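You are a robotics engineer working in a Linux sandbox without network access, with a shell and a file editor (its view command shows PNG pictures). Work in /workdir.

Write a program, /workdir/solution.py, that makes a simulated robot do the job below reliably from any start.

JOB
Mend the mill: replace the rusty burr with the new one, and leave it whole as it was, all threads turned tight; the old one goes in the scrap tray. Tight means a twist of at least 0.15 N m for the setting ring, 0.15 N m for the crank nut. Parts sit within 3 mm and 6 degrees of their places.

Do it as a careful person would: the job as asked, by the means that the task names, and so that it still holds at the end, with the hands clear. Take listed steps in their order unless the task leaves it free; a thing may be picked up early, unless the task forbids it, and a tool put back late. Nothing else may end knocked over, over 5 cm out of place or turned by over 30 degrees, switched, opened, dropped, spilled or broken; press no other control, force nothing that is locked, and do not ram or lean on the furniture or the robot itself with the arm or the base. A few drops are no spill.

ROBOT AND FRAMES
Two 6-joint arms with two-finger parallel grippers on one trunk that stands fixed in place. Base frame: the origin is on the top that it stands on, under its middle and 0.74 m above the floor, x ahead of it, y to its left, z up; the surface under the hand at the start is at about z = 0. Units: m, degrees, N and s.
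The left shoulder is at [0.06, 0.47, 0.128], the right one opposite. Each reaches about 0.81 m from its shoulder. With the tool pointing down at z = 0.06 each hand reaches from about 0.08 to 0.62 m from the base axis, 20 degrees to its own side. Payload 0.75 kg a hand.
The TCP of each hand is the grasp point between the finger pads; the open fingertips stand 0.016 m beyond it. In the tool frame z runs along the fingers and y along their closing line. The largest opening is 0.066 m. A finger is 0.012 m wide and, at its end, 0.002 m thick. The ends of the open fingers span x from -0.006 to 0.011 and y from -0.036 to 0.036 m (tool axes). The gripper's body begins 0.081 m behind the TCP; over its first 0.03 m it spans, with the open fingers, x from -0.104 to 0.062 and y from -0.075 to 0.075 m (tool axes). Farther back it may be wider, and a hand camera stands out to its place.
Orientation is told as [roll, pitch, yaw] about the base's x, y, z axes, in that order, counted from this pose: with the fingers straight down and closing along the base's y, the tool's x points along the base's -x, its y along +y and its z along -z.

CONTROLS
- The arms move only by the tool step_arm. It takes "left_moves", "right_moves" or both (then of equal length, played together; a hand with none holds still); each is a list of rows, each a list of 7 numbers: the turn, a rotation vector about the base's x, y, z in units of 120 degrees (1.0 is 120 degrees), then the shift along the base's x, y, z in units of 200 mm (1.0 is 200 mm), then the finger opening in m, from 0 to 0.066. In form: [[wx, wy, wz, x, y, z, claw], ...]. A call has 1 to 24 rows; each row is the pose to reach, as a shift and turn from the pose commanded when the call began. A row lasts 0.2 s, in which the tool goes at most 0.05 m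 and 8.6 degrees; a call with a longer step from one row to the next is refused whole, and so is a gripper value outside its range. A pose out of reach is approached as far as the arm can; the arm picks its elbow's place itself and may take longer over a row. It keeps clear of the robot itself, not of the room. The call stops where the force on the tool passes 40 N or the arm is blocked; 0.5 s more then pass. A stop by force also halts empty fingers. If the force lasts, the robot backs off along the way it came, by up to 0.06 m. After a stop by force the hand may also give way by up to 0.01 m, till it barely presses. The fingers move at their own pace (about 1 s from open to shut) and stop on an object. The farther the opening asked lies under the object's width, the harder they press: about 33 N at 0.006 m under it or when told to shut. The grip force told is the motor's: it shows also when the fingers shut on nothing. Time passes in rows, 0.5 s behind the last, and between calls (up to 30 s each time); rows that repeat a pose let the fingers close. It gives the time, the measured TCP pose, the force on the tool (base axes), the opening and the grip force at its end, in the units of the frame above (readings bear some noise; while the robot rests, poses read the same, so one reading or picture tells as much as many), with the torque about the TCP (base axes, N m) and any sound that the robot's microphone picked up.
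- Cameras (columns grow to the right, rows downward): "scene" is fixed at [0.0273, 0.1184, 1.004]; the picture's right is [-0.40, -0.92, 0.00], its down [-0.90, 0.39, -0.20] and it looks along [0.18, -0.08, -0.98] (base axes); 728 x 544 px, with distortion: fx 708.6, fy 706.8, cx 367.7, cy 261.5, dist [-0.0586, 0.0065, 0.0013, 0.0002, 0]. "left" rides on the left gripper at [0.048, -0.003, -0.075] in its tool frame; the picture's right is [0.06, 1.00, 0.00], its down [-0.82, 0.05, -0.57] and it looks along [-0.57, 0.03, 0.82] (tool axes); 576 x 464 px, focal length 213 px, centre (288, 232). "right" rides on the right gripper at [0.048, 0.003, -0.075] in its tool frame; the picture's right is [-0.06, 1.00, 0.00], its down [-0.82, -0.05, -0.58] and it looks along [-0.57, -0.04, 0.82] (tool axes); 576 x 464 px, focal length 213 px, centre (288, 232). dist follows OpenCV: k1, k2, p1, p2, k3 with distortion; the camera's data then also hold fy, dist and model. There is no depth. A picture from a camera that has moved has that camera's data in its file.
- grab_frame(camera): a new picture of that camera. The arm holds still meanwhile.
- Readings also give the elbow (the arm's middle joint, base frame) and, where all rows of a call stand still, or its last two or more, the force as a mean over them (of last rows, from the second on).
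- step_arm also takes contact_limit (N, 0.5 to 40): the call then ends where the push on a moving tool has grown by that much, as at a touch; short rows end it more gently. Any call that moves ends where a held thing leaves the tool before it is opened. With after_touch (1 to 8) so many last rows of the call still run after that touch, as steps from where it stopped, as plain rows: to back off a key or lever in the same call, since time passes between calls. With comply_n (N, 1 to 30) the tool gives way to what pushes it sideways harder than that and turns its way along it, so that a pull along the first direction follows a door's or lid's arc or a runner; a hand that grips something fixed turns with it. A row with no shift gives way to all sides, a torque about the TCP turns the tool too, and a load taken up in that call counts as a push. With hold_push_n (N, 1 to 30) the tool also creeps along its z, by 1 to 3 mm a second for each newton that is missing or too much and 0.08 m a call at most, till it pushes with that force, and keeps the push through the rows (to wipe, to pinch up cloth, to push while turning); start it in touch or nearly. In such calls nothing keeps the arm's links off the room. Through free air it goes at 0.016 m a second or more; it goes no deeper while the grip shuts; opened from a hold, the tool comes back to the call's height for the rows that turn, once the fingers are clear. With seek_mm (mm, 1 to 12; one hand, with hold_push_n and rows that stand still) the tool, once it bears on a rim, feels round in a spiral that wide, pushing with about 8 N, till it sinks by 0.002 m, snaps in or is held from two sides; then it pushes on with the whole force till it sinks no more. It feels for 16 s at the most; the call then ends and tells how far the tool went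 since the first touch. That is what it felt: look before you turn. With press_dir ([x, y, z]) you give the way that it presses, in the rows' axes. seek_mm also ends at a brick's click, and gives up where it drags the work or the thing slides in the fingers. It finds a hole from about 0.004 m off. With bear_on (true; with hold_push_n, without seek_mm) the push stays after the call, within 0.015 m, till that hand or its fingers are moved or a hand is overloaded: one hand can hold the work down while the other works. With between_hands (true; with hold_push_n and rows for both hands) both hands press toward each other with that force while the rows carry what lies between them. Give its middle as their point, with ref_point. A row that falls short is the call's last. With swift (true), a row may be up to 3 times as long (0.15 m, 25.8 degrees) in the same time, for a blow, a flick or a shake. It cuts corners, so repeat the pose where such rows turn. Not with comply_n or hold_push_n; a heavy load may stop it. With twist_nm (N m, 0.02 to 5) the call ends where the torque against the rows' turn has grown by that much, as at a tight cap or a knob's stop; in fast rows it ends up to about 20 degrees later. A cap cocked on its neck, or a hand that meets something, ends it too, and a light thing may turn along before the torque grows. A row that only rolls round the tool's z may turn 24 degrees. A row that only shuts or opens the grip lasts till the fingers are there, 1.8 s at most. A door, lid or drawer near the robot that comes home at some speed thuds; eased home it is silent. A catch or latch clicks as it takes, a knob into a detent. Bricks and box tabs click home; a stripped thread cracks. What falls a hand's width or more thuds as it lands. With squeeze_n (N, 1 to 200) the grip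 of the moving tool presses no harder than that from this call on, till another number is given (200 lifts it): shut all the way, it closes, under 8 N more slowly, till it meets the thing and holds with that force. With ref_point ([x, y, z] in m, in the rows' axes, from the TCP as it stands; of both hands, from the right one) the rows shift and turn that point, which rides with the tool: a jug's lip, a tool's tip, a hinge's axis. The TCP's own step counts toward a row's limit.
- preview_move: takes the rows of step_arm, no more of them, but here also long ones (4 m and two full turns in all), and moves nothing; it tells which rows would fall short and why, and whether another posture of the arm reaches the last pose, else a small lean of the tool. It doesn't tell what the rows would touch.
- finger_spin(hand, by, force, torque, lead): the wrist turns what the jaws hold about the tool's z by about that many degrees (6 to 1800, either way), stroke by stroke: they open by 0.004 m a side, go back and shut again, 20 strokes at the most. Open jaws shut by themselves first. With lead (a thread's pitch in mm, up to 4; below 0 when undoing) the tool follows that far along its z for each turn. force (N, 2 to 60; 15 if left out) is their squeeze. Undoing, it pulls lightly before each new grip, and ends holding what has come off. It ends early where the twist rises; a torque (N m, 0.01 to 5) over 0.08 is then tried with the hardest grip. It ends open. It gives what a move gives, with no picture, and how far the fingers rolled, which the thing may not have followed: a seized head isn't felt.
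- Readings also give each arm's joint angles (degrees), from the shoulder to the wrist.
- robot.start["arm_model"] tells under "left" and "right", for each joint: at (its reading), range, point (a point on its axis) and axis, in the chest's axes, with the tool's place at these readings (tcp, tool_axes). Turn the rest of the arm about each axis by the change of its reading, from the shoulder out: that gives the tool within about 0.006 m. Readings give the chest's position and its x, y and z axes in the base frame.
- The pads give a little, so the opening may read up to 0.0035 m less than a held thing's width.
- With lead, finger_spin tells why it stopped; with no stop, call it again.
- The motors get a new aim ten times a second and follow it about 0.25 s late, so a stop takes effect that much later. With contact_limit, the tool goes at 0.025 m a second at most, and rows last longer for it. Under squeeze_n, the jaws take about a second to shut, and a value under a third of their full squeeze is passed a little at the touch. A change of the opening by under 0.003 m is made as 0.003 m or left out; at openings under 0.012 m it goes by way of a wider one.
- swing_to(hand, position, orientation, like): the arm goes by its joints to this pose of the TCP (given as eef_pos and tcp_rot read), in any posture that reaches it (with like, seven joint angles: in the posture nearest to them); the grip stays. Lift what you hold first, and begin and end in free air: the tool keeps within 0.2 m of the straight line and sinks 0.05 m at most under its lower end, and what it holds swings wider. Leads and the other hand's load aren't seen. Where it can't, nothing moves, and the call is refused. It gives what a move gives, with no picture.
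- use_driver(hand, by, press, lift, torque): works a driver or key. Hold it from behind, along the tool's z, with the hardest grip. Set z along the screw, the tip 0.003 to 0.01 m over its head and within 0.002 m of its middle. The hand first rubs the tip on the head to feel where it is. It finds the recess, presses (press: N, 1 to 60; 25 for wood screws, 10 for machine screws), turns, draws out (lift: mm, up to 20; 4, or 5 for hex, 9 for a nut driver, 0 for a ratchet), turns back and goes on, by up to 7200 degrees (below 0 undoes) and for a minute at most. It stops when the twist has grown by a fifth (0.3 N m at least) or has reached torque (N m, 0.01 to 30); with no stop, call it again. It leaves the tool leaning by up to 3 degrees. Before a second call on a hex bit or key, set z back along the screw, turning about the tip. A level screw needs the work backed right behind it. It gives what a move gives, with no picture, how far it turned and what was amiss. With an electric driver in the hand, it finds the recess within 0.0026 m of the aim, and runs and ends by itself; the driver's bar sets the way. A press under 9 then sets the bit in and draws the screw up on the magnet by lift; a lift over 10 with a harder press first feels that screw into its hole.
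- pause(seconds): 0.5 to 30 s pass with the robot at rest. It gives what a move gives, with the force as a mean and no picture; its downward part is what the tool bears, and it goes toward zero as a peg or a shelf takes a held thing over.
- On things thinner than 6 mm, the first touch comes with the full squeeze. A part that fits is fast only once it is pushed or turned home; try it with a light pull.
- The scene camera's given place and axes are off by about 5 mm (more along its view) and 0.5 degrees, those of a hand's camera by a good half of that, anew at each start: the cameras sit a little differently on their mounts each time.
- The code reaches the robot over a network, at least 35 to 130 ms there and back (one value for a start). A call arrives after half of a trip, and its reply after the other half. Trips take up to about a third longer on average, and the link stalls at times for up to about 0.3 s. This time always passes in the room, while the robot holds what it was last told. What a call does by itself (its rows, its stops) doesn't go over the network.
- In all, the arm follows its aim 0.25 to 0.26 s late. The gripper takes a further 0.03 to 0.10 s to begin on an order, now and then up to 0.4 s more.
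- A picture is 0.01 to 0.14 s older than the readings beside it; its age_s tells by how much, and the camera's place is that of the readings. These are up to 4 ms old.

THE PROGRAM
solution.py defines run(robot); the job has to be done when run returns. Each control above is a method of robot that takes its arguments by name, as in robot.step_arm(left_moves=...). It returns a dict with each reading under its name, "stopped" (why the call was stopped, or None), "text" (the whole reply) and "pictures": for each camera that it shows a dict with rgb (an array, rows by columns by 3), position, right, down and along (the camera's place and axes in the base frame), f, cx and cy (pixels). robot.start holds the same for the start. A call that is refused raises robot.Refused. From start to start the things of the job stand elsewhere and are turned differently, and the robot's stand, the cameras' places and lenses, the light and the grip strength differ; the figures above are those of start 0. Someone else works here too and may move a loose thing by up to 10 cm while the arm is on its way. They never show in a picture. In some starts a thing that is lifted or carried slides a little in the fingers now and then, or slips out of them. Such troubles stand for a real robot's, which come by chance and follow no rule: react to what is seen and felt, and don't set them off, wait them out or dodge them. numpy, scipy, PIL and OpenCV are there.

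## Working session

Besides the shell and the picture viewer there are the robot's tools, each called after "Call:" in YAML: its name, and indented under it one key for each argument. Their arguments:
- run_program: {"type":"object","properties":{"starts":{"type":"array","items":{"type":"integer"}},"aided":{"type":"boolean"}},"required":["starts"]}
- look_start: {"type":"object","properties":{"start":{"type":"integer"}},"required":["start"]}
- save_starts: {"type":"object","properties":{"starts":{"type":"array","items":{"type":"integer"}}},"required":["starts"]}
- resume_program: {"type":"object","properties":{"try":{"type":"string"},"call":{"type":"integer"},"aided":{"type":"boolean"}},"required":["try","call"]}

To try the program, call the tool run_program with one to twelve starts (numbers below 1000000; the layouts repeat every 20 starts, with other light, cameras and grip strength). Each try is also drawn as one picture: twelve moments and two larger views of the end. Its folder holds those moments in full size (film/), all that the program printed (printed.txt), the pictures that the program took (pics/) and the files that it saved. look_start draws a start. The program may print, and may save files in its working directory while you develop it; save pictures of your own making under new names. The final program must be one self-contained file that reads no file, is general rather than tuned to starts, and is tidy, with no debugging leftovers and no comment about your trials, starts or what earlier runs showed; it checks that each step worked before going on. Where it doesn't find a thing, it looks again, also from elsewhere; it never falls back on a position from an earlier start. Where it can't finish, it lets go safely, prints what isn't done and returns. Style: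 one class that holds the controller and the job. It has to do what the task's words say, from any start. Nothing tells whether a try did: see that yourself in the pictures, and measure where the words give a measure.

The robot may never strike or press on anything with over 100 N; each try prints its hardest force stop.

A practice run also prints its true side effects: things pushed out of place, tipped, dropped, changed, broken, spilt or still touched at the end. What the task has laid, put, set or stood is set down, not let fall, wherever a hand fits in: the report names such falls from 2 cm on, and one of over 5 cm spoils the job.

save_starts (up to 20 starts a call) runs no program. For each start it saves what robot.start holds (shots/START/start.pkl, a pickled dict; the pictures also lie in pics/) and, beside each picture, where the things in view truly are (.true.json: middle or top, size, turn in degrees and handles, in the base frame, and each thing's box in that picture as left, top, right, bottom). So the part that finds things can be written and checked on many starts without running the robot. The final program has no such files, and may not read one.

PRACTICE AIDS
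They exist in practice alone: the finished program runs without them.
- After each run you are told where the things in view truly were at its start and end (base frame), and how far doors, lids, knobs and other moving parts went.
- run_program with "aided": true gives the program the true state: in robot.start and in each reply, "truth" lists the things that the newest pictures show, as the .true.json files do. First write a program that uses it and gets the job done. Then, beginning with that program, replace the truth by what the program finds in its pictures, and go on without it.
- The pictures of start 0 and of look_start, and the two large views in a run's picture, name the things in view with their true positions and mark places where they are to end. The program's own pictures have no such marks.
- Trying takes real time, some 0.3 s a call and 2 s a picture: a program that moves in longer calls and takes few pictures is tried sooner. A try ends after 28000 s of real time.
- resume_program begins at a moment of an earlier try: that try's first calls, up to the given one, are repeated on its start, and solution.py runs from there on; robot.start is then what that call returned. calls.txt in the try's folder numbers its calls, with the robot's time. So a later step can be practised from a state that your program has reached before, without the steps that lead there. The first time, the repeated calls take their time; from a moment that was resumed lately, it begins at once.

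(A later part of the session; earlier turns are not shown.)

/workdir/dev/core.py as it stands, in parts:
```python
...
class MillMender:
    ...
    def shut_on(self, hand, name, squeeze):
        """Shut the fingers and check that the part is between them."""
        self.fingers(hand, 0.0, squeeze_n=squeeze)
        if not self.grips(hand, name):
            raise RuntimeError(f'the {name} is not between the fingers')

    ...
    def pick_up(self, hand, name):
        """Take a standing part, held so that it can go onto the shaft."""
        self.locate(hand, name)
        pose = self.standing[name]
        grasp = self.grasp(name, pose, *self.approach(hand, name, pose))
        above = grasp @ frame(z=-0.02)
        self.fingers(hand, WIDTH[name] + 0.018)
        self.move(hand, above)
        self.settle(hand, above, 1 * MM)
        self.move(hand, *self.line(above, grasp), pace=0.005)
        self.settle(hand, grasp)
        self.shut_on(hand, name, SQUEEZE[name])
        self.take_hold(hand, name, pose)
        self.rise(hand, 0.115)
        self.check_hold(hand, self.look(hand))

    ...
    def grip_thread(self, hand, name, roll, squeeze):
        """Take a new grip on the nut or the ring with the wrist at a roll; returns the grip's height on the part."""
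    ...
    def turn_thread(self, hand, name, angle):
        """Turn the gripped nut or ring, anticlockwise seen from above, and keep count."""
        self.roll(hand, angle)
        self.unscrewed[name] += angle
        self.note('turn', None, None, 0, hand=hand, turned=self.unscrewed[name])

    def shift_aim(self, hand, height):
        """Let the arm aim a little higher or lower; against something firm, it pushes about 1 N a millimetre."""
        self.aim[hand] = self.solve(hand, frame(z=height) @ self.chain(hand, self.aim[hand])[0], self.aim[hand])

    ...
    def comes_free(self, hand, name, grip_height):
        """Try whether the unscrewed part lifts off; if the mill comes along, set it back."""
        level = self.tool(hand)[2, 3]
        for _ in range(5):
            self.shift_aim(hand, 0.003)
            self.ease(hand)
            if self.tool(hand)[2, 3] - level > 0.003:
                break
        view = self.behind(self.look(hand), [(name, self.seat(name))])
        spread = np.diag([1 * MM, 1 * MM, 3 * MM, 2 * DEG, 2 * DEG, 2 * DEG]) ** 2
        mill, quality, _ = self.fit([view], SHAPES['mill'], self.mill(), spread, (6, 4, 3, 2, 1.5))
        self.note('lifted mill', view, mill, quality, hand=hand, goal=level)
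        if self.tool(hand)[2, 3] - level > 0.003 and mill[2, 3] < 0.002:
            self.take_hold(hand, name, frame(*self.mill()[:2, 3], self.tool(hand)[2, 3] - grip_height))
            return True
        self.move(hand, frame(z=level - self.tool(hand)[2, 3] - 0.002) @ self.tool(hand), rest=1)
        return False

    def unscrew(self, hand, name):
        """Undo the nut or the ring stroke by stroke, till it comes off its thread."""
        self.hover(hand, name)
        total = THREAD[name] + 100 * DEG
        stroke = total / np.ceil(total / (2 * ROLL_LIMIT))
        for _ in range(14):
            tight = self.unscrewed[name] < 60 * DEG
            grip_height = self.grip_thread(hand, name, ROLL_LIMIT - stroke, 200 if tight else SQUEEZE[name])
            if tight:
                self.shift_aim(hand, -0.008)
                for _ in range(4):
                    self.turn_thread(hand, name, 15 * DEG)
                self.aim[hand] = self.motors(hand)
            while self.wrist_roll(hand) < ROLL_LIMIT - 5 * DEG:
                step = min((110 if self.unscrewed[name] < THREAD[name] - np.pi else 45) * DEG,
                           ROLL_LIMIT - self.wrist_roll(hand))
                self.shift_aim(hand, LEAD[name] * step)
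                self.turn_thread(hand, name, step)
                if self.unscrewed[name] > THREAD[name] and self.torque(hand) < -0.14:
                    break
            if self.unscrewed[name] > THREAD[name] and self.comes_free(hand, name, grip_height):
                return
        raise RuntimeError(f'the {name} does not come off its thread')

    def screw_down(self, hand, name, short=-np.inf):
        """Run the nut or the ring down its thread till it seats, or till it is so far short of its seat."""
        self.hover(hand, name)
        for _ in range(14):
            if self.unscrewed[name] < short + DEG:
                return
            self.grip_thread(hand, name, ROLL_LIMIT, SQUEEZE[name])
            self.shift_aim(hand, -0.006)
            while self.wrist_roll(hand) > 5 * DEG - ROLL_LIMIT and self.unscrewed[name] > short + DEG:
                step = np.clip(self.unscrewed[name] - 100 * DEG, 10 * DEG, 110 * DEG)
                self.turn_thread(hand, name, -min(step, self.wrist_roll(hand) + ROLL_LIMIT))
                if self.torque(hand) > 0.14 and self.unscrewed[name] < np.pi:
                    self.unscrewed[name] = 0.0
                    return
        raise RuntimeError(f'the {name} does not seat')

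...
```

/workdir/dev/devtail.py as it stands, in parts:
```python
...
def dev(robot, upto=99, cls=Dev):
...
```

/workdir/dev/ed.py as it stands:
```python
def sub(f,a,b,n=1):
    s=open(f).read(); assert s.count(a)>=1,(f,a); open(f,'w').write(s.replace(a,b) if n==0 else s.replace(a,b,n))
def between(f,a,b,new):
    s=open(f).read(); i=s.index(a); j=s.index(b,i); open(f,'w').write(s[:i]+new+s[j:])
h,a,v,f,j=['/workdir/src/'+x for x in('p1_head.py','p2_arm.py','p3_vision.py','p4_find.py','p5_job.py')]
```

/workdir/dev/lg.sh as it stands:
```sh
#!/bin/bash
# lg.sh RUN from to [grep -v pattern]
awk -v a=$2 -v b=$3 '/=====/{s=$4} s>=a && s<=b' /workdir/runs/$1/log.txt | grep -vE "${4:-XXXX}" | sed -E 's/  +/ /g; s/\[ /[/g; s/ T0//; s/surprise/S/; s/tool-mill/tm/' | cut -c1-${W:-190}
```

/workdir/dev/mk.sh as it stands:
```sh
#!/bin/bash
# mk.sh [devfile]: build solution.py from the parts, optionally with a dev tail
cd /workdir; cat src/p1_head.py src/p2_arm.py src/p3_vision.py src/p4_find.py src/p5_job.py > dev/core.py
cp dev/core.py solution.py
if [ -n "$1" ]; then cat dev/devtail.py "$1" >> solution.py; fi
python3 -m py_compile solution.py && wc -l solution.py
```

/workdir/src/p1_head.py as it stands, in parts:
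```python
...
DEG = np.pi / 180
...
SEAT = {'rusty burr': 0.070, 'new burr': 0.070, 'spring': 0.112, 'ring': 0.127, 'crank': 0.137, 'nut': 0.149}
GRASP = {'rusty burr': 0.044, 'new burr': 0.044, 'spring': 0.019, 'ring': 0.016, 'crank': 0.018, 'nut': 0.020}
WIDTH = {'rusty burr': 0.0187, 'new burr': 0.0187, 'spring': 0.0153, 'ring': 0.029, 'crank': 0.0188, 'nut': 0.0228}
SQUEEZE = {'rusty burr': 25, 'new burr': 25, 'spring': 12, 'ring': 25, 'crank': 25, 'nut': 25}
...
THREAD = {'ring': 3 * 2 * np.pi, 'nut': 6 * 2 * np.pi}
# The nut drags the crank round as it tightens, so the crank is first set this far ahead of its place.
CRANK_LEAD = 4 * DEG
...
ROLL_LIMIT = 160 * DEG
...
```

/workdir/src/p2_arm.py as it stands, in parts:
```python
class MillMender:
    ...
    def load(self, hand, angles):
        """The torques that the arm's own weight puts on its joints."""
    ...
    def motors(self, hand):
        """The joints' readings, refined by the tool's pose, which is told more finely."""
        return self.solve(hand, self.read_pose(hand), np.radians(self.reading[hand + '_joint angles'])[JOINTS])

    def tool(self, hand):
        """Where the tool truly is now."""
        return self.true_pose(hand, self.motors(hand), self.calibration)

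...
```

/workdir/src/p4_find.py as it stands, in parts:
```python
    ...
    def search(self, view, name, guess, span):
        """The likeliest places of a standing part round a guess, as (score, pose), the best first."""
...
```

```bash
cd /workdir; cat > dev/mm.py <<'E'
import sys,re,numpy as np
for run in sys.argv[1:]:
    last=None; out=[]
    for l in open(f'/workdir/runs/{run}/log.txt'):
        m=re.search(r' mill [rl] q\S+ at \[(.*?)\] y(\S+) .* err \[(.*?)\] ey(\S+)',l)
        if m:
            p=np.array(m[1].split(),float)-np.array(m[3].split(),float); last=(round(p[0]),round(p[1]),round(float(m[2])-float(m[4])))
        if 'CHECKPOINT' in l: out.append(f"{l.split()[-1]}:{last[0]},{last[1]},{last[2]}")
    print(run,' '.join(out),'end',last)
E
python3 dev/mm.py $(cd runs; ls -d 034_*); python3 - <<'E'
import pickle
s=pickle.load(open('/workdir/shots/0/start.pkl','rb'))
for k,v in s['arm_model']['right'].items(): print(k,v)
E
```

```text
034_start40 0:210,0,63 1:211,0,63 2:211,0,63 3:211,0,63 4:211,0,63 5:211,0,63 6:211,0,63 7:211,0,63 8:211,0,63 9:211,0,63 10:211,0,63 11:211,0,63 12:211,0,63 13:211,0,63 end (211, 0, 63)
034_start41 0:265,-30,73 1:263,-31,77 2:263,-31,77 3:264,-34,75 4:264,-34,75 5:264,-34,75 6:264,-34,75 7:264,-34,75 8:264,-34,75 9:264,-34,75 10:264,-34,75 11:264,-34,75 12:264,-34,75 13:264,-34,75 end (264, -34, 75)
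034_start42 0:340,1,111 1:345,0,115 2:345,0,115 3:346,0,115 4:346,0,115 5:346,0,115 6:346,0,115 7:346,0,115 8:346,0,115 9:343,1,117 10:343,1,117 11:343,1,117 12:339,6,118 13:339,6,118 end (339, 6, 118)
034_start43 0:224,-5,118 1:224,-5,119 2:224,-5,119 3:224,-5,119 4:224,-5,119 5:224,-5,119 6:224,-5,119 7:224,-5,119 8:224,-5,119 9:224,-5,119 10:224,-5,119 11:224,-5,119 12:223,-4,118 13:223,-4,118 end (223, -4, 118)
034_start44 0:341,-11,88 1:342,-12,87 2:342,-12,87 3:342,-12,87 4:342,-12,87 5:342,-12,87 6:342,-12,87 7:342,-12,87 8:342,-12,87 9:342,-12,86 10:342,-12,86 11:342,-12,86 12:341,-11,86 13:341,-11,86 end (341, -11, 86)
034_start45 0:252,20,71 1:251,19,72 2:251,19,72 3:250,19,73 4:250,19,73 5:250,19,73 6:250,19,73 7:250,19,73 8:250,19,73 9:250,19,73 10:250,19,73 11:250,19,73 12:250,19,73 13:250,19,73 end (250, 19, 73)
034_start47 0:162,-28,132 1:162,-28,133 2:162,-28,133 3:162,-28,133 4:162,-28,133 5:162,-28,133 6:162,-28,133 7:162,-28,133 8:162,-28,133 9:162,-28,133 10:162,-28,133 11:162,-28,133 12:162,-28,133 13:162,-28,133 end (162, -28, 133)
034_start50 0:373,-6,110 1:384,-10,119 2:384,-10,119 3:396,-8,131 4:396,-8,131 5:396,-8,131 6:396,-8,131 7:396,-8,131 8:396,-8,131 9:395,-2,128 10:395,-2,128 11:395,-2,128 end (382, 3, 132)
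034_start58 0:305,3,120 1:307,3,124 2:307,3,124 3:308,3,125 4:308,3,125 5:308,3,125 6:308,3,125 7:308,3,125 8:308,3,125 9:308,3,125 10:308,3,125 11:308,3,125 12:308,3,125 13:308,3,125 end (308, 3, 125)
034_start62 0:340,1,111 1:340,1,111 2:340,1,111 3:338,2,112 4:338,2,112 5:338,2,112 6:338,2,112 7:338,2,112 8:338,2,112 9:338,2,112 10:338,2,112 11:338,2,112 12:338,2,112 13:338,2,112 end (338, 2, 112)
034_start70 0:373,-6,110 1:380,-8,116 2:380,-8,116 3:384,-9,120 4:384,-9,120 5:384,-9,120 6:384,-9,120 7:384,-9,120 8:384,-9,120 9:384,-7,119 10:385,-7,119 11:385,-7,119 12:383,-7,120 13:383,-7,120 end (383, -7, 120)
034_start90 0:373,-6,110 1:385,-9,120 2:385,-9,120 3:413,-7,143 4:413,-7,143 5:413,-7,143 6:413,-7,143 7:413,-7,143 8:413,-7,143 9:412,4,134 10:412,4,134 11:412,4,134 end (372, 17, 147)
at [61.35, 24.34, 0.0, 48.26, 0.01, 108.25, 61.14]
range [[-175.0, 175.0], [-104.0, 70.0], [0.0, 0.0], [2.0, 178.0], [-175.0, 175.0], [-105.0, 126.0], [-175.0, 175.0]]
point [[0.06, -0.47, -0.048], [0.06, -0.47, 0.0], [0.06, -0.47, 0.0], [0.1453, -0.3139, 0.2488], [0.2368, -0.1464, 0.3087], [0.2826, -0.0627, 0.3386], [0.2818, -0.0641, 0.2338]]
axis [[0.0, 0.0, 1.0], [-0.8775, 0.4795, 0.0], [0.0, 0.0, 0.0], [-0.8775, 0.4795, 0.0], [0.4576, 0.8373, 0.2991], [-0.8775, 0.4795, 0.0001], [-0.0072, -0.0129, -0.9999]]
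slides [False, False, False, False, False, False, False]
tcp [0.2812, -0.0653, 0.1389]
tool_axes [[-1.0, -0.0028, 0.0064], [-0.0029, 0.9999, -0.0129], [-0.0064, -0.0129, -0.9999]]
```

```bash
cd /workdir; W=165 dev/lg.sh 034_start90 12 12 "settle" | head -60;  W=165 dev/lg.sh 034_start70 12 12 "settle" | head -70
```

```text
1005 1189.5 ===== 12 screw the nut tight
1009 1192.4 mill r q0.75 at [415.3 5.1 0.3] y135.5 t0.1 err [3.3 1.1 0.3] ey1.5 S 1.71
1014 1198.6 mill r q0.77 at [415.3 5.1 -0.2] y135.0 t0.0 err [3.3 1.1 -0.2] ey1.0 S 0.56
1023 1208.2 grip tm [0.6 0.5 171.3] roll 164 F [-2.6, -3.8, 2.0] Tz 0.02 w 0.023 g 22.7 goal 173.8
1024 1210.2 turn tm [2.7 -1.1 169.5] roll 54 F [-4.3, -6.9, 0.3] Tz 0.02 w 0.0223 g 20.7 turned 2050.0
1025 1212.0 turn tm [-6.6 7.3 165.0] roll -56 F [0.2, 2.7, -0.8] Tz 0.07 w 0.0212 g 22.1 turned 1940.0
1026 1213.8 turn tm [-9.4 12.5 171.0] roll -160 F [4.4, 11.3, 5.1] Tz 0.01 w 0.0182 g 23.5 turned 1836.3
1031 1220.6 mill r q0.33 at [404.6 5.2 -0.9] y142.9 t0.1 err [10.6 -4.8 -0.9] ey-0.1 S 40.27
1031 1220.6 mill r q0.79 at [396.9 11.3 -0.2] y143.0 t0.1 err [2.9 1.3 -0.2] ey0.0 S 4.2
1040 1231.9 grip tm [-0.9 -0.8 174.8] roll 164 F [-1.8, -2.7, -0.4] Tz 0.01 w 0.0235 g 22.9 goal 173.1
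1041 1233.9 turn tm [-1.1 -0.5 172.7] roll 54 F [1.6, 4.0, 3.8] Tz 0.04 w 0.0235 g 23.7 turned 1726.3
1042 1235.6 turn tm [-0.9 -0.4 172.2] roll -56 F [-1.0, -1.2, 0.0] Tz 0.02 w 0.0235 g 23.2 turned 1616.3
1043 1237.4 turn tm [-1.0 -0.3 171.8] roll -160 F [-2.7, -2.0, -0.4] Tz 0.08 w 0.023 g 22.0 turned 1512.7
1048 1244.2 mill r q0.72 at [396.9 11.8 0.1] y142.8 t0.0 err [2.9 0.8 0.1] ey0.8 S 0.57
1057 1253.6 grip tm [0.1 -0.5 177.1] roll 164 F [-3.3, -6.3, -0.3] Tz 0.01 w 0.0235 g 22.3 goal 172.4
1062 1257.4 mill r q0.73 at [396.8 12.1 -0.0] y142.9 t0.0 err [2.8 1.1 -0.0] ey0.9 S 0.33
1064 1259.9 grip tm [-0.1 -0.4 172.5] roll 164 F [3.5, 4.1, 9.8] Tz 0.01 w 0.0232 g 22.9 goal 172.4
1065 1261.9 turn tm [0.6 -1.2 170.1] roll 54 F [-2.2, -4.0, -0.5] Tz 0.03 w 0.0228 g 22.1 turned 1402.7
1066 1264.2 turn tm [-2.5 1.6 165.6] roll -56 F [-0.8, 2.1, 0.0] Tz 0.03 w 0.0219 g 23.8 turned 1292.7
1067 1265.9 turn tm [-5.6 4.7 166.7] roll -160 F [-1.9, -0.5, 0.4] Tz 0.04 w 0.0209 g 20.8 turned 1189.1
1072 1272.6 mill r q0.80 at [387.4 12.8 0.3] y147.6 t0.1 err [2.4 1.8 0.3] ey0.6 S 24.98
1077 1278.1 grip tm [-0.8 -0.5 167.7] roll 164 F [0.1, -2.6, -2.5] Tz 0.05 w 0.0223 g 22.7 goal 171.6
1082 1282.0 mill r q0.71 at [387.6 12.3 0.0] y147.3 t0.0 err [2.6 1.3 0.0] ey0.3 S 0.36
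1086 1286.6 grip tm [0.2 -0.4 172.2] roll 164 F [2.2, 2.9, 10.2] Tz -0.01 w 0.023 g 22.7 goal 171.6
1087 1288.6 turn tm [0.2 -1.7 169.5] roll 54 F [2.2, 2.4, 5.0] Tz 0.04 w 0.0228 g 21.6 turned 1079.1
1088 1290.9 turn tm [-3.9 2.3 165.1] roll -56 F [-1.7, -2.1, 0.4] Tz 0.04 w 0.0214 g 21.7 turned 969.1
1089 1292.7 turn tm [-4.8 3.3 164.4] roll -160 F [-2.2, -0.3, -0.1] Tz 0.04 w 0.0212 g 21.3 turned 865.5
1094 1299.5 mill r q0.77 at [381.7 13.7 0.1] y148.5 t0.0 err [2.7 0.7 0.1] ey0.5 S 8.94
1103 1309.0 grip tm [-0.6 -0.6 170.0] roll 164 F [0.7, 0.1, 1.4] Tz 0.01 w 0.023 g 21.8 goal 170.9
1104 1311.0 turn tm [-0.6 -0.5 167.2] roll 54 F [1.1, 0.5, 1.7] Tz -0.01 w 0.0225 g 21.3 turned 755.5
1105 1312.8 turn tm [-1.0 -0.7 164.4] roll -56 F [2.1, 2.8, -0.9] Tz 0.03 w 0.0214 g 21.7 turned 645.5
1106 1314.5 turn tm [-1.1 -1.0 164.5] roll -160 F [2.7, 4.2, -0.1] Tz -0.02 w 0.0214 g 21.6 turned 542.0
1111 1321.2 mill r q0.70 at [380.6 13.1 0.2] y149.6 t0.0 err [2.6 1.1 0.2] ey0.6 S 0.73
1119 1329.6 grip tm [1.0 0.2 167.5] roll 164 F [1.5, 1.5, -0.6] Tz -0.01 w 0.023 g 22.2 goal 170.2
1120 1331.5 turn tm [1.5 -1.2 166.7] roll 54 F [2.5, 3.7, 9.2] Tz 0.03 w 0.0223 g 19.9 turned 432.0
1121 1333.3 turn tm [-3.8 2.9 164.3] roll -56 F [-6.1, -6.8, -0.2] Tz 0.06 w 0.0214 g 21.2 turned 322.0
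1122 1335.1 turn tm [-5.7 5.9 162.8] roll -160 F [3.9, 8.7, 7.4] Tz -0.02 w 0.0212 g 20.8 turned 218.3
1127 1341.8 mill r q0.65 at [374.7 17.5 0.0] y147.9 t0.0 err [2.7 1.5 0.0] ey-0.1 S 13.59
1130 1345.3 grip tm [-0.2 -0.2 170.0] roll 164 F [3.2, 5.1, 8.6] Tz -0.04 w 0.023 g 22.9 goal 169.5
1131 1347.3 turn tm [-0.6 -2.1 168.3] roll 54 F [-8.5, -11.2, 0.3] Tz 0.02 w 0.0232 g 22.8 turned 108.3
1132 1348.3 turn tm [-0.5 -1.6 168.3] roll 44 F [1.8, 2.4, 5.3] Tz 0.04 w 0.023 g 22.1 turned 98.3
1133 1349.2 turn tm [-0.6 -1.5 168.0] roll 34 F [-2.0, -3.5, 0.6] Tz 0.02 w 0.023 g 23.1 turned 88.3
1134 1350.2 turn tm [-0.8 -1.3 168.0] roll 24 F [-1.5, -1.5, 3.1] Tz 0.02 w 0.023 g 22.4 turned 78.3
1135 1351.2 turn tm [-1.1 -1.5 168.0] roll 14 F [-0.9, -2.0, 3.0] Tz 0.02 w 0.023 g 22.9 turned 68.3
1136 1352.1 turn tm [-1.1 -1.1 167.9] roll 4 F [-0.5, -1.4, 2.3] Tz 0.08 w 0.023 g 22.6 turned 58.3
1137 1353.1 turn tm [-1.3 -1.0 168.0] roll -6 F [-1.8, -2.8, 0.6] Tz 0.05 w 0.023 g 21.9 turned 48.3
1138 1354.1 turn tm [-1.8 -0.8 167.9] roll -16 F [-6.8, -10.5, 0.0] Tz 0.03 w 0.023 g 22.9 turned 38.3
1145 1363.1 mill r q0.73 at [374.8 18.1 -0.3] y148.0 t0.0 err [2.8 1.1 -0.3] ey1.0 S 0.73
1145 1363.1 crank r q0.15 at [374.2 17.6 137.1] y112.0 t2.5 err [1.6 0.3 0.1] ey61.0 T1
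Trouble: the crank does not show on the mill
1145 1363.1 RECOVER
1149 1367.5 board s q0.92 at [370.8 -293.0 5.6] y76.8 t0.2 err [3.8 -2.0 5.6] ey-0.2
1149 1367.5 mill s q0.86 at [377.9 14.4 2.7] y147.4 t0.7 err [5.9 -2.6 2.7] ey0.4
1149 1367.5 tray s q0.60 at [352.3 178.9 -6.8] y126.4 t0.3 err [6.3 -4.1 -6.8] rel [3.3 -5.1 -6.8]
1153 1376.0 mill r q0.72 at [374.5 17.7 0.3] y148.6 t0.3 err [2.5 0.7 0.3] ey1.6 S 13.8
1159 1383.9 mill r q0.75 at [375.3 18.3 -0.2] y148.1 t0.0 err [3.3 1.3 -0.2] ey1.1 S 0.33
1159 1383.9 crank r q0.19 at [375.4 18.2 136.7] y114.4 t1.3 err [2.8 0.9 -0.3] ey63.4 T1
Trouble: the crank does not show on the mill
1159 1383.9 RECOVER
1163 1388.0 board s q0.92 at [370.7 -293.0 5.6] y76.8 t0.2 err [3.7 -2.0 5.6] ey-0.2
 817 961.6 ===== 12 screw the nut tight
 821 964.6 mill r q0.82 at [388.3 -7.8 0.1] y119.3 t0.1 err [3.3 -0.8 0.1] ey0.3 S 2.72
 826 970.9 mill r q0.88 at [388.2 -7.5 -0.5] y119.4 t0.2 err [3.2 -0.5 -0.5] ey0.4 S 2.58
 835 980.4 grip tm [0.5 -0.2 175.8] roll 163 F [5.5, 8.2, 2.8] Tz 0.04 w 0.0233 g 22.8 goal 173.8
 836 982.4 turn tm [0.6 -2.4 174.7] roll 53 F [-5.0, -6.5, 0.5] Tz 0.05 w 0.0233 g 22.4 turned 2050.0
 837 984.2 turn tm [-1.2 -1.2 174.2] roll -57 F [1.4, 2.2, 2.2] Tz 0.03 w 0.0233 g 22.0 turned 1940.0
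 838 985.9 turn tm [-0.1 -0.9 173.9] roll -160 F [1.6, 2.1, 3.6] Tz 0.03 w 0.0231 g 21.8 turned 1836.5
 843 993.0 mill r q0.84 at [388.4 -7.2 -0.0] y119.4 t0.0 err [3.4 -0.2 -0.0] ey0.4 S 0.04
 852 1002.4 grip tm [-0.0 -1.3 171.3] roll 163 F [2.8, 3.7, -0.8] Tz -0.04 w 0.023 g 22.6 goal 173.1
 853 1004.4 turn tm [-0.3 -0.6 170.1] roll 53 F [-1.3, 1.2, -0.9] Tz 0.01 w 0.0224 g 20.6 turned 1726.5
 854 1006.1 turn tm [-1.1 -0.7 166.8] roll -57 F [0.9, 2.1, -0.4] Tz 0.04 w 0.0215 g 25.2 turned 1616.5
 855 1007.9 turn tm [-0.9 -0.4 165.7] roll -160 F [-0.1, 1.0, -0.2] Tz 0.04 w 0.0212 g 24.5 turned 1513.4
 860 1014.6 mill r q0.84 at [386.4 -7.1 0.1] y120.5 t0.0 err [3.4 -0.1 0.1] ey0.5 S 1.25
 869 1024.2 grip tm [1.4 0.0 171.5] roll 163 F [7.1, 8.8, 0.5] Tz -0.02 w 0.023 g 22.5 goal 172.4
 870 1026.2 turn tm [1.0 -2.0 170.3] roll 53 F [-1.0, -1.8, 2.5] Tz 0.02 w 0.023 g 22.4 turned 1403.4
 871 1027.9 turn tm [-1.0 -0.7 170.3] roll -57 F [1.3, 3.4, 4.5] Tz 0.05 w 0.0228 g 22.8 turned 1293.4
 872 1029.7 turn tm [0.5 0.1 170.1] roll -160 F [2.6, 5.0, 4.5] Tz 0.06 w 0.023 g 23.0 turned 1190.1
 877 1036.2 mill r q0.84 at [386.3 -7.0 0.0] y120.6 t0.0 err [3.3 0.0 0.0] ey0.6 S 0.13
 883 1042.7 grip tm [0.3 -0.7 172.9] roll 163 F [-5.5, -7.8, -0.2] Tz 0.0 w 0.0231 g 22.6 goal 171.6
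 884 1044.7 turn tm [-0.2 -1.8 172.0] roll 54 F [-3.8, -5.4, -1.4] Tz 0.0 w 0.0232 g 23.1 turned 1080.1
 885 1046.4 turn tm [-0.9 -0.9 171.7] roll -56 F [-0.3, 0.0, -0.8] Tz 0.01 w 0.0232 g 22.6 turned 970.1
 886 1048.2 turn tm [-0.1 -0.7 170.5] roll -160 F [2.3, 4.6, 7.1] Tz 0.07 w 0.0231 g 22.6 turned 866.6
 891 1054.8 mill r q0.86 at [386.3 -7.2 0.1] y120.6 t0.0 err [3.3 -0.2 0.1] ey0.6 S 0.13
 894 1058.4 grip tm [0.4 -0.3 171.5] roll 163 F [-5.3, -8.9, 0.1] Tz 0.05 w 0.0232 g 22.8 goal 170.9
 895 1060.6 turn tm [0.1 -1.4 170.0] roll 53 F [-0.3, 0.4, 1.7] Tz 0.04 w 0.0232 g 22.9 turned 756.6
 896 1062.4 turn tm [-0.6 -0.7 170.1] roll -57 F [1.1, 1.5, 2.2] Tz 0.03 w 0.0232 g 22.5 turned 646.6
 897 1064.2 turn tm [-0.2 -0.6 169.3] roll -160 F [3.8, 6.1, 5.5] Tz 0.04 w 0.023 g 22.4 turned 543.3
 902 1070.7 mill r q0.83 at [386.5 -6.9 0.0] y120.6 t0.0 err [3.5 0.1 0.0] ey0.6 S 0.05
 911 1080.1 grip tm [0.1 -0.9 170.6] roll 163 F [-2.1, -5.4, -0.4] Tz 0.03 w 0.0232 g 21.8 goal 170.2
 912 1082.1 turn tm [0.1 -1.9 169.2] roll 53 F [3.8, 6.7, 8.9] Tz 0.01 w 0.0231 g 21.6 turned 433.3
 913 1083.9 turn tm [-1.1 -1.1 169.3] roll -57 F [2.9, 5.1, 3.6] Tz 0.02 w 0.0232 g 22.9 turned 323.3
 914 1085.7 turn tm [-0.1 -0.5 169.1] roll -160 F [4.8, 7.6, 5.6] Tz 0.07 w 0.0231 g 22.4 turned 219.9
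 919 1092.3 mill r q0.83 at [385.8 -7.0 0.0] y120.6 t0.0 err [2.8 -0.0 0.0] ey0.6 S 0.21
 928 1101.8 grip tm [0.4 -0.9 170.6] roll 163 F [2.1, 3.6, 9.4] Tz 0.01 w 0.0231 g 22.6 goal 169.5
 929 1103.7 turn tm [0.2 -1.1 169.2] roll 53 F [2.2, 3.9, 2.0] Tz 0.04 w 0.0231 g 22.8 turned 109.9
 930 1104.7 turn tm [0.2 -1.1 169.0] roll 43 F [-1.0, 0.6, 1.2] Tz 0.04 w 0.0231 g 22.5 turned 99.9
 931 1105.7 turn tm [0.1 -1.1 169.0] roll 33 F [0.2, -0.8, 0.1] Tz 0.06 w 0.0231 g 22.6 turned 89.9
 932 1106.7 turn tm [0.1 -1.1 169.1] roll 23 F [-0.5, 0.0, 0.0] Tz 0.04 w 0.0231 g 22.9 turned 79.9
 933 1107.6 turn tm [0.0 -1.1 168.9] roll 13 F [-0.2, 1.5, 1.2] Tz 0.05 w 0.0231 g 22.6 turned 69.9
 934 1108.6 turn tm [0.0 -1.1 169.0] roll 3 F [-3.5, -4.3, 0.7] Tz 0.01 w 0.023 g 22.4 turned 59.9
 935 1109.6 turn tm [0.0 -1.1 168.9] roll -7 F [-3.5, -3.9, 0.4] Tz 0.05 w 0.023 g 22.6 turned 49.9
 936 1110.5 turn tm [0.0 -1.1 168.9] roll -17 F [0.7, 3.5, 1.5] Tz 0.04 w 0.023 g 22.4 turned 39.9
 943 1118.7 mill r q0.83 at [386.7 -7.3 -0.2] y120.7 t0.1 err [3.7 -0.3 -0.2] ey0.7 S 1.26
 943 1118.7 crank r q0.63 at [386.1 -7.1 136.7] y118.9 t1.3 err [3.4 -0.0 0.7] ey0.9 T1
 954 1131.7 mill r q0.84 at [386.7 -7.1 0.1] y120.7 t0.1 err [3.7 -0.1 0.1] ey0.7 S 1.0
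 954 1131.7 crank r q0.69 at [386.3 -7.3 136.7] y123.4 t1.1 err [3.4 -0.1 0.7] ey0.4 T1
 958 1136.8 mill r q0.85 at [386.1 -7.7 -0.8] y120.5 t0.2 err [3.1 -0.7 -0.8] ey0.5 S 4.52
 963 1143.1 mill r q0.81 at [386.5 -6.7 0.4] y120.6 t0.0 err [3.5 0.3 0.4] ey0.6 S 0.86
 972 1152.6 grip tm [0.1 -0.8 167.9] roll 163 F [1.8, 3.1, 0.6] Tz 0.07 w 0.023 g 21.6 goal 169.1
 973 1153.8 turn tm [0.1 -0.8 167.6] roll 153 F [-0.8, -0.1, 0.6] Tz 0.03 w 0.023 g 21.6 turned 29.9
 974 1154.7 turn tm [0.1 -0.9 167.6] roll 143 F [1.7, 2.1, 4.3] Tz 0.03 w 0.023 g 22.4 turned 19.9
 975 1155.7 turn tm [0.1 -0.9 167.5] roll 133 F [0.8, 3.1, 3.5] Tz 0.04 w 0.0229 g 21.1 turned 9.9
 976 1156.7 turn tm [0.1 -0.9 167.4] roll 123 F [1.1, 1.8, 2.9] Tz 0.04 w 0.023 g 21.5 turned -0.1
 977 1157.7 turn tm [-0.2 -0.9 167.2] roll 113 F [0.3, 0.9, 2.7] Tz 0.03 w 0.023 g 21.8 turned -10.1
 978 1158.6 turn tm [-0.3 -0.9 167.1] roll 103 F [0.8, 2.2, 2.3] Tz 0.04 w 0.023 g 22.3 turned -20.1
 979 1159.6 turn tm [-0.3 -0.9 167.1] roll 93 F [-1.5, -1.6, 1.0] Tz 0.06 w 0.023 g 21.4 turned -30.1
 980 1160.6 turn tm [-0.3 -1.0 167.0] roll 83 F [4.2, 5.5, 9.3] Tz 0.05 w 0.023 g 21.8 turned -40.1
 981 1161.6 turn tm [-0.3 -1.0 167.0] roll 73 F [2.0, 4.7, 4.4] Tz 0.06 w 0.023 g 21.5 turned -50.1
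 982 1162.5 turn tm [-0.3 -1.0 166.9] roll 63 F [2.4, 4.4, 4.8] Tz 0.15 w 0.023 g 21.4 turned -60.1
 987 1166.3 mill r q0.72 at [386.7 -6.6 0.1] y120.7 t0.1 err [3.7 0.4 0.1] ey0.7 S 0.74
 991 1170.5 grip tm [-1.0 0.3 169.6] roll 63 F [4.1, 5.9, 10.8] Tz -0.01 w 0.023 g 33.1 goal 169.0
 992 1171.7 turn tm [-1.0 0.3 169.5] roll 57 F [4.6, 5.9, 11.9] Tz 0.22 w 0.023 g 32.8 turned -6.0
 993 1172.7 turn tm [-0.9 0.3 169.4] roll 51 F [-0.7, 0.1, 4.1] Tz 0.29 w 0.023 g 33.0 turned -12.0
 994 1173.6 turn tm [-0.8 0.2 169.4] roll 45 F [-4.9, -6.3, 0.3] Tz 0.32 w 0.0229 g 33.0 turned -18.0
 998 1177.3 CHECKPOINT after 12
```

```bash
cd /workdir; cp -r src src_034; python3 - <<'E'
exec(open('/workdir/dev/ed.py').read())
sub(h,"'crank': 0.018, 'nut': 0.020}","'crank': 0.018, 'nut': 0.023}")
sub(h,"# The nut drags the crank","""# They run down their threads under this squeeze; a harder one would rock the mill when the hand has to lean.
LIGHT_SQUEEZE = 9
# The nut drags the crank""")
sub(j,"200 if tight else SQUEEZE[name])","200 if tight else LIGHT_SQUEEZE)")
sub(j,"""                    self.turn_thread(hand, name, 15 * DEG)
                self.aim[hand] = self.motors(hand)
""","""                    self.turn_thread(hand, name, 15 * DEG)
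                self.aim[hand] = self.motors(hand)
                self.shut_on(hand, name, LIGHT_SQUEEZE)
""")
sub(j,'''        level = self.tool(hand)[2, 3]
        for _ in range(5):''','''        self.shut_on(hand, name, SQUEEZE[name])
        level = self.tool(hand)[2, 3]
        for _ in range(5):''')
sub(j,"""            self.grip_thread(hand, name, ROLL_LIMIT, SQUEEZE[name])
            self.shift_aim(hand, -0.006)
""","""            self.grip_thread(hand, name, ROLL_LIMIT, LIGHT_SQUEEZE if self.unscrewed[name] > 2 * np.pi else SQUEEZE[name])
            self.shift_aim(hand, -0.003)
""")
E
cat > dev/t2.py <<'E'


def run(robot):
    dev(robot, 4)
E
dev/mk.sh dev/t2.py
```

```text
1586 solution.py
```

Call:
run_program:
  starts: [90,50,42,70]
  aided: true

```text
start 90: the program ran to its end; ended at 428 s after 333 calls; force stops 0; side effects: none; picture: runs/035_start90/film.png
truly, at the start (base frame, m): spice mill box middle [0.373, -0.006, 0.08], turned 110.0 degrees; new burr middle [0.322, -0.179, 0.029], turned -177.0 degrees; mill crank middle [0.359, 0.033, 0.157], turned 110.0 degrees; setting ring middle [0.373, -0.006, 0.132], turned 110.0 degrees; crank nut middle [0.373, -0.006, 0.161], turned 110.0 degrees; rusty burr middle [0.373, -0.006, 0.091], turned 110.0 degrees; scrap tray top [0.346, 0.183, 0.004], turned 126.0 degrees; scrap tray middle [0.346, 0.183, 0.012], turned 126.0 degrees; mill parts board middle [0.366, -0.291, 0.009], turned 77.0 degrees
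truly, at the end (base frame, m): spice mill box middle [0.401, -0.012, 0.08], turned 131.0 degrees; new burr middle [0.322, -0.179, 0.029], turned -177.0 degrees; mill spring middle [0.401, -0.012, 0.12], turned 131.0 degrees; mill crank middle [0.33, -0.337, 0.028], turned 25.0 degrees; setting ring middle [0.444, -0.227, 0.013], turned 49.0 degrees; crank nut middle [0.408, -0.382, 0.02], turned -55.0 degrees; rusty burr middle [0.401, -0.012, 0.091], turned 131.0 degrees; scrap tray top [0.346, 0.183, 0.004], turned 126.0 degrees; mill parts board middle [0.366, -0.291, 0.009], turned 77.0 degrees; scrap tray middle [0.346, 0.183, 0.012], turned 126.0 degrees

start 50: the program ran to its end; ended at 487 s after 353 calls; force stops 0; side effects: none; picture: runs/035_start50/film.png
truly, at the start (base frame, m): spice mill box middle [0.373, -0.006, 0.08], turned 110.0 degrees; new burr middle [0.322, -0.179, 0.029], turned -177.0 degrees; mill crank middle [0.359, 0.033, 0.157], turned 110.0 degrees; setting ring middle [0.373, -0.006, 0.132], turned 110.0 degrees; crank nut middle [0.373, -0.006, 0.161], turned 110.0 degrees; rusty burr middle [0.373, -0.006, 0.091], turned 110.0 degrees; scrap tray top [0.346, 0.182, 0.004], turned 126.0 degrees; scrap tray middle [0.346, 0.182, 0.012], turned 126.0 degrees; mill parts board middle [0.366, -0.291, 0.009], turned 77.0 degrees
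truly, at the end (base frame, m): spice mill box middle [0.385, -0.009, 0.08], turned 119.0 degrees; new burr middle [0.322, -0.179, 0.029], turned -177.0 degrees; mill spring middle [0.385, -0.009, 0.12], turned 119.0 degrees; mill crank middle [0.33, -0.338, 0.028], turned 26.0 degrees; setting ring middle [0.444, -0.227, 0.013], turned 39.0 degrees; crank nut middle [0.409, -0.38, 0.02], turned -21.0 degrees; rusty burr middle [0.385, -0.009, 0.091], turned 119.0 degrees; scrap tray top [0.346, 0.182, 0.004], turned 126.0 degrees; mill parts board middle [0.366, -0.291, 0.009], turned 77.0 degrees; scrap tray middle [0.346, 0.182, 0.012], turned 126.0 degrees
recover at call 231
recover at call 332

start 42: the program ran to its end; ended at 404 s after 295 calls; force stops 0; side effects: none; picture: runs/035_start42/film.png
truly, at the start (base frame, m): spice mill box middle [0.34, 0.001, 0.08], turned 111.0 degrees; new burr middle [0.268, -0.258, 0.029], turned 140.0 degrees; mill crank middle [0.326, 0.041, 0.157], turned 111.0 degrees; setting ring middle [0.34, 0.001, 0.132], turned 111.0 degrees; crank nut middle [0.34, 0.001, 0.161], turned 111.0 degrees; rusty burr middle [0.34, 0.001, 0.091], turned 111.0 degrees; scrap tray top [0.314, 0.158, 0.004], turned 89.0 degrees; scrap tray middle [0.314, 0.158, 0.012], turned 89.0 degrees; mill parts board middle [0.294, -0.275, 0.009], turned 84.0 degrees
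truly, at the end (base frame, m): spice mill box middle [0.34, 0.003, 0.08], turned 125.0 degrees; new burr middle [0.268, -0.258, 0.029], turned 140.0 degrees; mill spring middle [0.339, 0.002, 0.12], turned 125.0 degrees; mill crank middle [0.27, -0.329, 0.028], turned 9.0 degrees; setting ring middle [0.364, -0.201, 0.013], turned 20.0 degrees; crank nut middle [0.343, -0.359, 0.02], turned -1.0 degrees; rusty burr middle [0.339, 0.002, 0.091], turned 125.0 degrees; scrap tray top [0.314, 0.158, 0.004], turned 89.0 degrees; mill parts board middle [0.294, -0.275, 0.009], turned 84.0 degrees; scrap tray middle [0.314, 0.158, 0.012], turned 89.0 degrees

start 70: the program ran to its end; ended at 440 s after 347 calls; force stops 0; side effects: none; picture: runs/035_start70/film.png
truly, at the start (base frame, m): spice mill box middle [0.373, -0.006, 0.08], turned 110.0 degrees; new burr middle [0.322, -0.179, 0.029], turned -177.0 degrees; mill crank middle [0.359, 0.033, 0.157], turned 110.0 degrees; setting ring middle [0.373, -0.006, 0.132], turned 110.0 degrees; crank nut middle [0.373, -0.006, 0.161], turned 110.0 degrees; rusty burr middle [0.373, -0.006, 0.091], turned 110.0 degrees; scrap tray top [0.346, 0.182, 0.004], turned 126.0 degrees; scrap tray middle [0.346, 0.182, 0.012], turned 126.0 degrees; mill parts board middle [0.366, -0.291, 0.009], turned 77.0 degrees
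truly, at the end (base frame, m): spice mill box middle [0.377, -0.009, 0.08], turned 114.0 degrees; new burr middle [0.322, -0.181, 0.029], turned -176.0 degrees; mill spring middle [0.377, -0.009, 0.12], turned 114.0 degrees; mill crank middle [0.331, -0.338, 0.028], turned 26.0 degrees; setting ring middle [0.444, -0.226, 0.013], turned 17.0 degrees; crank nut middle [0.408, -0.382, 0.02], turned -163.0 degrees; rusty burr middle [0.377, -0.009, 0.091], turned 114.0 degrees; scrap tray top [0.346, 0.182, 0.004], turned 126.0 degrees; mill parts board middle [0.367, -0.292, 0.009], turned 77.0 degrees; scrap tray middle [0.346, 0.182, 0.012], turned 126.0 degrees
```

```bash
cd /workdir; W=150 dev/lg.sh 035_start90 1 3 "settle|slide|held|bare|board" | sed -E 's/ err .*//' 
```

```text
 32 51.2 ===== 1 take off the nut
 35 56.4 mill r q0.81 at [380.1 -8.3 0.0] y110.1 t0.0
 40 62.3 mill r q0.80 at [379.9 -8.7 0.2] y110.6 t0.2
 44 66.4 grip tm [-1.0 -0.2 170.9] roll -119 F [5.4, 8.3, 1.8] Tz -0.01 w 0.0232 g 28.9 goal 172.0
 45 67.6 turn tm [-1.1 -0.3 170.6] roll -104 F [3.3, 5.6, 9.6] Tz -0.07 w 0.0232 g 28.8 turned 15.0
 46 68.7 turn tm [-1.1 -0.4 170.5] roll -89 F [-0.5, -0.7, 5.0] Tz -0.01 w 0.0232 g 29.1 turned 30.0
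 47 69.7 turn tm [-1.1 -0.4 170.6] roll -74 F [-4.3, -5.5, 1.0] Tz -0.04 w 0.0232 g 28.9 turned 45.0
 48 70.6 turn tm [-1.1 -0.4 170.5] roll -59 F [-1.8, -3.5, -0.1] Tz -0.04 w 0.0232 g 29.0 turned 60.0
 50 73.4 turn tm [-1.0 -0.3 171.3] roll 51 F [-3.6, -3.8, -0.5] Tz -0.06 w 0.0237 g 9.9 turned 170.0
 51 75.4 turn tm [-1.1 -0.6 171.4] roll 160 F [2.4, 3.9, 3.4] Tz -0.01 w 0.0235 g 9.0 turned 279.2
 56 81.4 mill r q0.79 at [380.3 -8.1 0.2] y110.6 t0.1
 65 91.2 grip tm [-1.4 1.5 170.4] roll -119 F [-3.7, -3.3, 0.4] Tz 0.03 w 0.0237 g 8.2 goal 172.6
 66 93.2 turn tm [0.3 -2.6 170.8] roll -9 F [-2.8, -7.0, -3.5] Tz -0.05 w 0.0237 g 7.9 turned 389.2
 67 95.1 turn tm [2.0 -1.5 171.6] roll 101 F [2.5, 0.8, 3.4] Tz -0.03 w 0.0237 g 8.1 turned 499.2
 68 96.7 turn tm [1.9 -1.2 171.1] roll 160 F [2.7, 2.0, 1.9] Tz -0.04 w 0.0235 g 7.6 turned 558.1
 73 103.4 mill r q0.77 at [383.2 -8.8 0.3] y112.6 t0.1
 82 113.1 grip tm [-1.2 -0.0 172.8] roll -119 F [-2.1, -1.3, 4.2] Tz -0.02 w 0.0239 g 8.0 goal 173.2
 83 115.1 turn tm [-0.9 -1.2 172.8] roll -9 F [-0.9, -0.6, -1.7] Tz -0.03 w 0.0237 g 7.4 turned 668.1
 84 117.0 turn tm [-0.6 -0.9 172.4] roll 101 F [0.7, 0.4, 0.4] Tz -0.02 w 0.0239 g 8.2 turned 778.1
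 85 118.6 turn tm [-0.6 -0.9 172.6] roll 160 F [-0.1, -0.2, -3.4] Tz -0.06 w 0.0237 g 7.8 turned 837.1
 90 124.9 mill r q0.79 at [383.5 -8.8 0.0] y113.0 t0.1
 95 131.2 grip tm [-1.7 0.6 174.8] roll -119 F [3.1, 4.0, 8.5] Tz 0.02 w 0.0237 g 8.0 goal 173.9
 96 133.2 turn tm [-1.8 -1.6 175.0] roll -9 F [-1.5, -2.9, 1.3] Tz 0.01 w 0.0235 g 7.6 turned 947.1
 97 135.1 turn tm [0.0 -1.3 175.3] roll 101 F [0.9, 1.9, 0.6] Tz -0.03 w 0.0237 g 7.5 turned 1057.1
 98 136.7 turn tm [0.0 -0.5 176.0] roll 160 F [5.8, 7.6, 7.5] Tz -0.04 w 0.0237 g 7.7 turned 1115.6
 103 142.7 mill r q0.77 at [384.1 -8.7 0.3] y113.4 t0.1
 110 150.7 grip tm [-1.9 0.7 177.1] roll -119 F [-1.2, -2.2, 3.1] Tz 0.0 w 0.0239 g 7.6 goal 174.5
 111 153.2 turn tm [4.5 -4.2 176.8] roll -9 F [-0.1, -3.6, -2.2] Tz -0.03 w 0.0235 g 8.8 turned 1225.6
 112 155.2 turn tm [7.1 -3.7 177.3] roll 101 F [9.3, 9.0, 7.0] Tz -0.07 w 0.0239 g 9.3 turned 1335.6
 113 156.8 turn tm [6.0 -2.9 178.7] roll 160 F [6.7, 6.2, 0.8] Tz 0.01 w 0.0237 g 8.5 turned 1394.5
 118 163.2 mill r q0.77 at [391.2 -10.5 0.2] y118.9 t0.0
 121 167.2 grip tm [-1.2 0.1 175.2] roll -119 F [-2.2, -3.0, 3.4] Tz 0.03 w 0.0242 g 7.9 goal 175.1
 122 169.4 turn tm [-1.5 -1.1 175.5] roll -9 F [-2.8, -5.2, -4.4] Tz -0.03 w 0.0237 g 8.1 turned 1504.5
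 123 171.3 turn tm [-0.3 -1.1 175.7] roll 101 F [5.7, 7.6, 6.5] Tz -0.02 w 0.0242 g 9.6 turned 1614.5
 124 172.9 turn tm [-0.2 -0.6 176.3] roll 160 F [5.1, 7.2, 5.7] Tz 0.02 w 0.0237 g 8.6 turned 1673.1
 129 179.1 mill r q0.80 at [391.1 -10.5 0.2] y119.0 t0.0
 138 189.2 grip tm [-2.0 2.2 179.1] roll -119 F [-5.0, -4.3, -0.4] Tz -0.06 w 0.0239 g 6.7 goal 175.7
 139 191.6 turn tm [3.3 -3.1 179.7] roll -9 F [-1.4, -3.9, -3.1] Tz -0.03 w 0.0235 g 7.8 turned 1783.1
 140 193.6 turn tm [8.6 -4.3 180.1] roll 101 F [6.2, 5.0, 0.5] Tz -0.03 w 0.0239 g 9.3 turned 1893.1
 141 195.2 turn tm [6.8 -2.9 181.8] roll 160 F [-2.1, -5.8, -5.8] Tz -0.02 w 0.0237 g 8.0 turned 1951.9
 146 201.2 mill r q0.74 at [399.2 -11.5 -0.1] y125.5 t0.1
 150 206.3 grip tm [-1.6 2.1 174.2] roll -119 F [1.0, 3.1, 4.7] Tz -0.01 w 0.0237 g 8.5 goal 176.3
 151 208.7 turn tm [4.2 -3.6 173.8] roll -9 F [1.2, -0.6, 0.8] Tz 0.01 w 0.0232 g 8.5 turned 2061.9
 152 210.3 turn tm [6.9 -4.9 173.6] roll 36 F [-5.7, -10.6, -9.0] Tz -0.07 w 0.023 g 7.6 turned 2106.9
 153 211.9 turn tm [9.4 -6.2 173.7] roll 81 F [6.2, 4.2, -1.0] Tz -0.09 w 0.0232 g 7.8 turned 2151.9
 154 213.5 turn tm [8.4 -5.6 175.8] roll 126 F [-4.3, -8.1, -8.3] Tz -0.01 w 0.023 g 7.8 turned 2196.9
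 155 214.8 turn tm [7.9 -2.6 175.3] roll 160 F [-0.2, -4.5, -4.0] Tz -0.04 w 0.023 g 6.7 turned 2230.7
 159 217.5 lifted mill r q0.20 at [399.4 -11.8 -2.5] y123.5 t0.4
 164 221.5 mill r q0.95 at [407.4 -13.6 -0.8] y130.8 t0.2
 177 240.4 down nut at [413.7 -384.1 9.1] y13.6 t0.2
 181 243.3 there nut score 0.68
 182 244.2 CHECKPOINT after 1
 182 244.2 ===== 2 take off the crank
 186 251.8 mill r q0.82 at [407.7 -12.9 -0.1] y130.8 t0.0
 186 251.8 crank r q0.61 at [407.5 -12.9 136.3] y131.6 t5.8
 192 258.5 mill r q0.73 at [407.6 -13.6 0.1] y129.9 t0.1
 210 274.8 mill r q0.75 at [407.8 -13.8 -0.0] y130.0 t0.1
 219 288.7 down crank at [298.2 -355.2 11.0] y25.5 t0.8
 223 291.6 there crank score 0.6
 224 292.7 CHECKPOINT after 2
 224 292.7 ===== 3 take off the ring
 228 299.4 mill r q0.81 at [407.1 -13.6 0.2] y131.3 t0.1
 233 306.3 mill r q0.82 at [406.8 -13.6 -0.5] y131.0 t0.0
 242 315.4 grip tm [-1.1 -0.5 142.6] roll -131 F [2.6, 2.8, 5.1] Tz 0.03 w 0.0297 g 28.5 goal 143.0
 243 316.6 turn tm [-2.4 2.0 142.0] roll -116 F [0.4, 1.7, 4.2] Tz -0.12 w 0.0292 g 28.9 turned 15.0
 244 317.5 turn tm [-2.8 1.7 141.9] roll -101 F [-3.5, -4.4, 1.8] Tz -0.11 w 0.029 g 29.1 turned 30.0
 245 318.5 turn tm [-3.4 1.0 141.6] roll -86 F [2.3, 4.3, 10.1] Tz -0.08 w 0.029 g 28.8 turned 45.0
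 246 319.4 turn tm [-3.5 0.3 141.8] roll -71 F [3.5, 3.5, 10.7] Tz -0.03 w 0.029 g 29.1 turned 60.0
 248 322.7 turn tm [-0.9 -2.3 141.4] roll 38 F [-6.5, -8.7, -7.0] Tz -0.02 w 0.0292 g 9.6 turned 170.0
 249 324.6 turn tm [0.1 -0.7 143.1] roll 148 F [5.5, 6.4, -0.8] Tz -0.04 w 0.0292 g 9.6 turned 280.0
 250 325.8 turn tm [0.1 -0.4 143.2] roll 160 F [-0.5, -1.7, -4.0] Tz -0.04 w 0.0292 g 9.4 turned 291.8
 255 332.1 mill r q0.82 at [406.8 -13.5 -0.1] y131.0 t0.0
 257 335.4 grip tm [-0.7 -0.2 137.9] roll -131 F [2.6, 3.0, 2.1] Tz 0.0 w 0.0299 g 7.3 goal 144.2
 262 339.2 mill r q0.79 at [406.8 -13.3 -0.3] y131.0 t0.0
 266 344.2 grip tm [-1.2 1.3 144.9] roll -131 F [0.4, -0.3, 3.0] Tz 0.01 w 0.0297 g 8.4 goal 144.2
 267 346.2 turn tm [-1.4 -0.4 145.0] roll -21 F [2.4, 2.9, 2.8] Tz -0.02 w 0.0294 g 7.6 turned 401.8
 268 348.1 turn tm [-1.3 -0.3 144.6] roll 89 F [-0.2, 0.9, 1.3] Tz -0.02 w 0.0297 g 7.8 turned 511.8
 269 350.4 turn tm [-1.0 -0.7 145.4] roll 160 F [3.5, 3.2, 4.8] Tz 0.0 w 0.0292 g 7.9 turned 583.1
 274 357.1 mill r q0.80 at [407.0 -13.5 -0.2] y131.0 t0.0
 277 361.3 grip tm [-1.2 -0.0 145.4] roll -131 F [3.4, 4.8, 5.3] Tz -0.02 w 0.0301 g 7.2 goal 145.4
 278 363.8 turn tm [-0.8 -0.5 146.0] roll -21 F [-4.1, -5.0, -6.1] Tz -0.03 w 0.0297 g 7.2 turned 693.1
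 279 365.8 turn tm [-1.3 -0.2 146.2] roll 89 F [-2.8, -3.8, -5.5] Tz 0.0 w 0.0297 g 7.5 turned 803.1
 280 368.1 turn tm [-1.0 -0.5 146.4] roll 160 F [-7.7, -10.4, -8.2] Tz -0.01 w 0.0292 g 7.6 turned 874.2
 285 374.4 mill r q0.76 at [406.9 -13.5 0.3] y131.1 t0.0
 294 384.4 grip tm [-1.2 1.8 151.4] roll -131 F [-4.7, -4.7, 0.7] Tz 0.05 w 0.0297 g 7.8 goal 146.6
 299 388.2 mill r q0.81 at [406.9 -13.3 -0.0] y131.0 t0.0
 302 392.2 grip tm [-0.9 0.5 146.0] roll -131 F [-2.0, -0.8, 2.0] Tz -0.04 w 0.0301 g 7.5 goal 146.6
 303 394.6 turn tm [-0.9 -0.5 146.3] roll -21 F [-4.1, -4.2, -3.1] Tz -0.03 w 0.0292 g 7.0 turned 984.2
 304 396.2 turn tm [-0.8 -0.1 146.4] roll 24 F [-3.4, -5.3, -5.1] Tz -0.04 w 0.0292 g 6.6 turned 1029.2
 305 397.8 turn tm [-1.2 0.2 146.7] roll 69 F [-4.5, -5.7, -6.2] Tz -0.02 w 0.0294 g 7.7 turned 1074.2
 306 399.3 turn tm [-0.4 0.7 148.7] roll 114 F [3.9, 4.4, 8.0] Tz -0.03 w 0.0292 g 7.1 turned 1119.2
 307 400.9 turn tm [-0.9 0.5 148.6] roll 159 F [-0.5, -0.9, -0.3] Tz -0.02 w 0.0292 g 8.3 turned 1164.2
 311 403.2 lifted mill r q0.80 at [406.2 -13.0 -0.2] y131.0 t0.8
 317 407.2 mill r q0.96 at [407.0 -12.8 -1.0] y131.0 t0.2
 328 423.9 down ring at [450.1 -227.6 9.7] y32.1 t0.2
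 332 426.8 there ring score 0.49
 333 427.7 CHECKPOINT after 3
```

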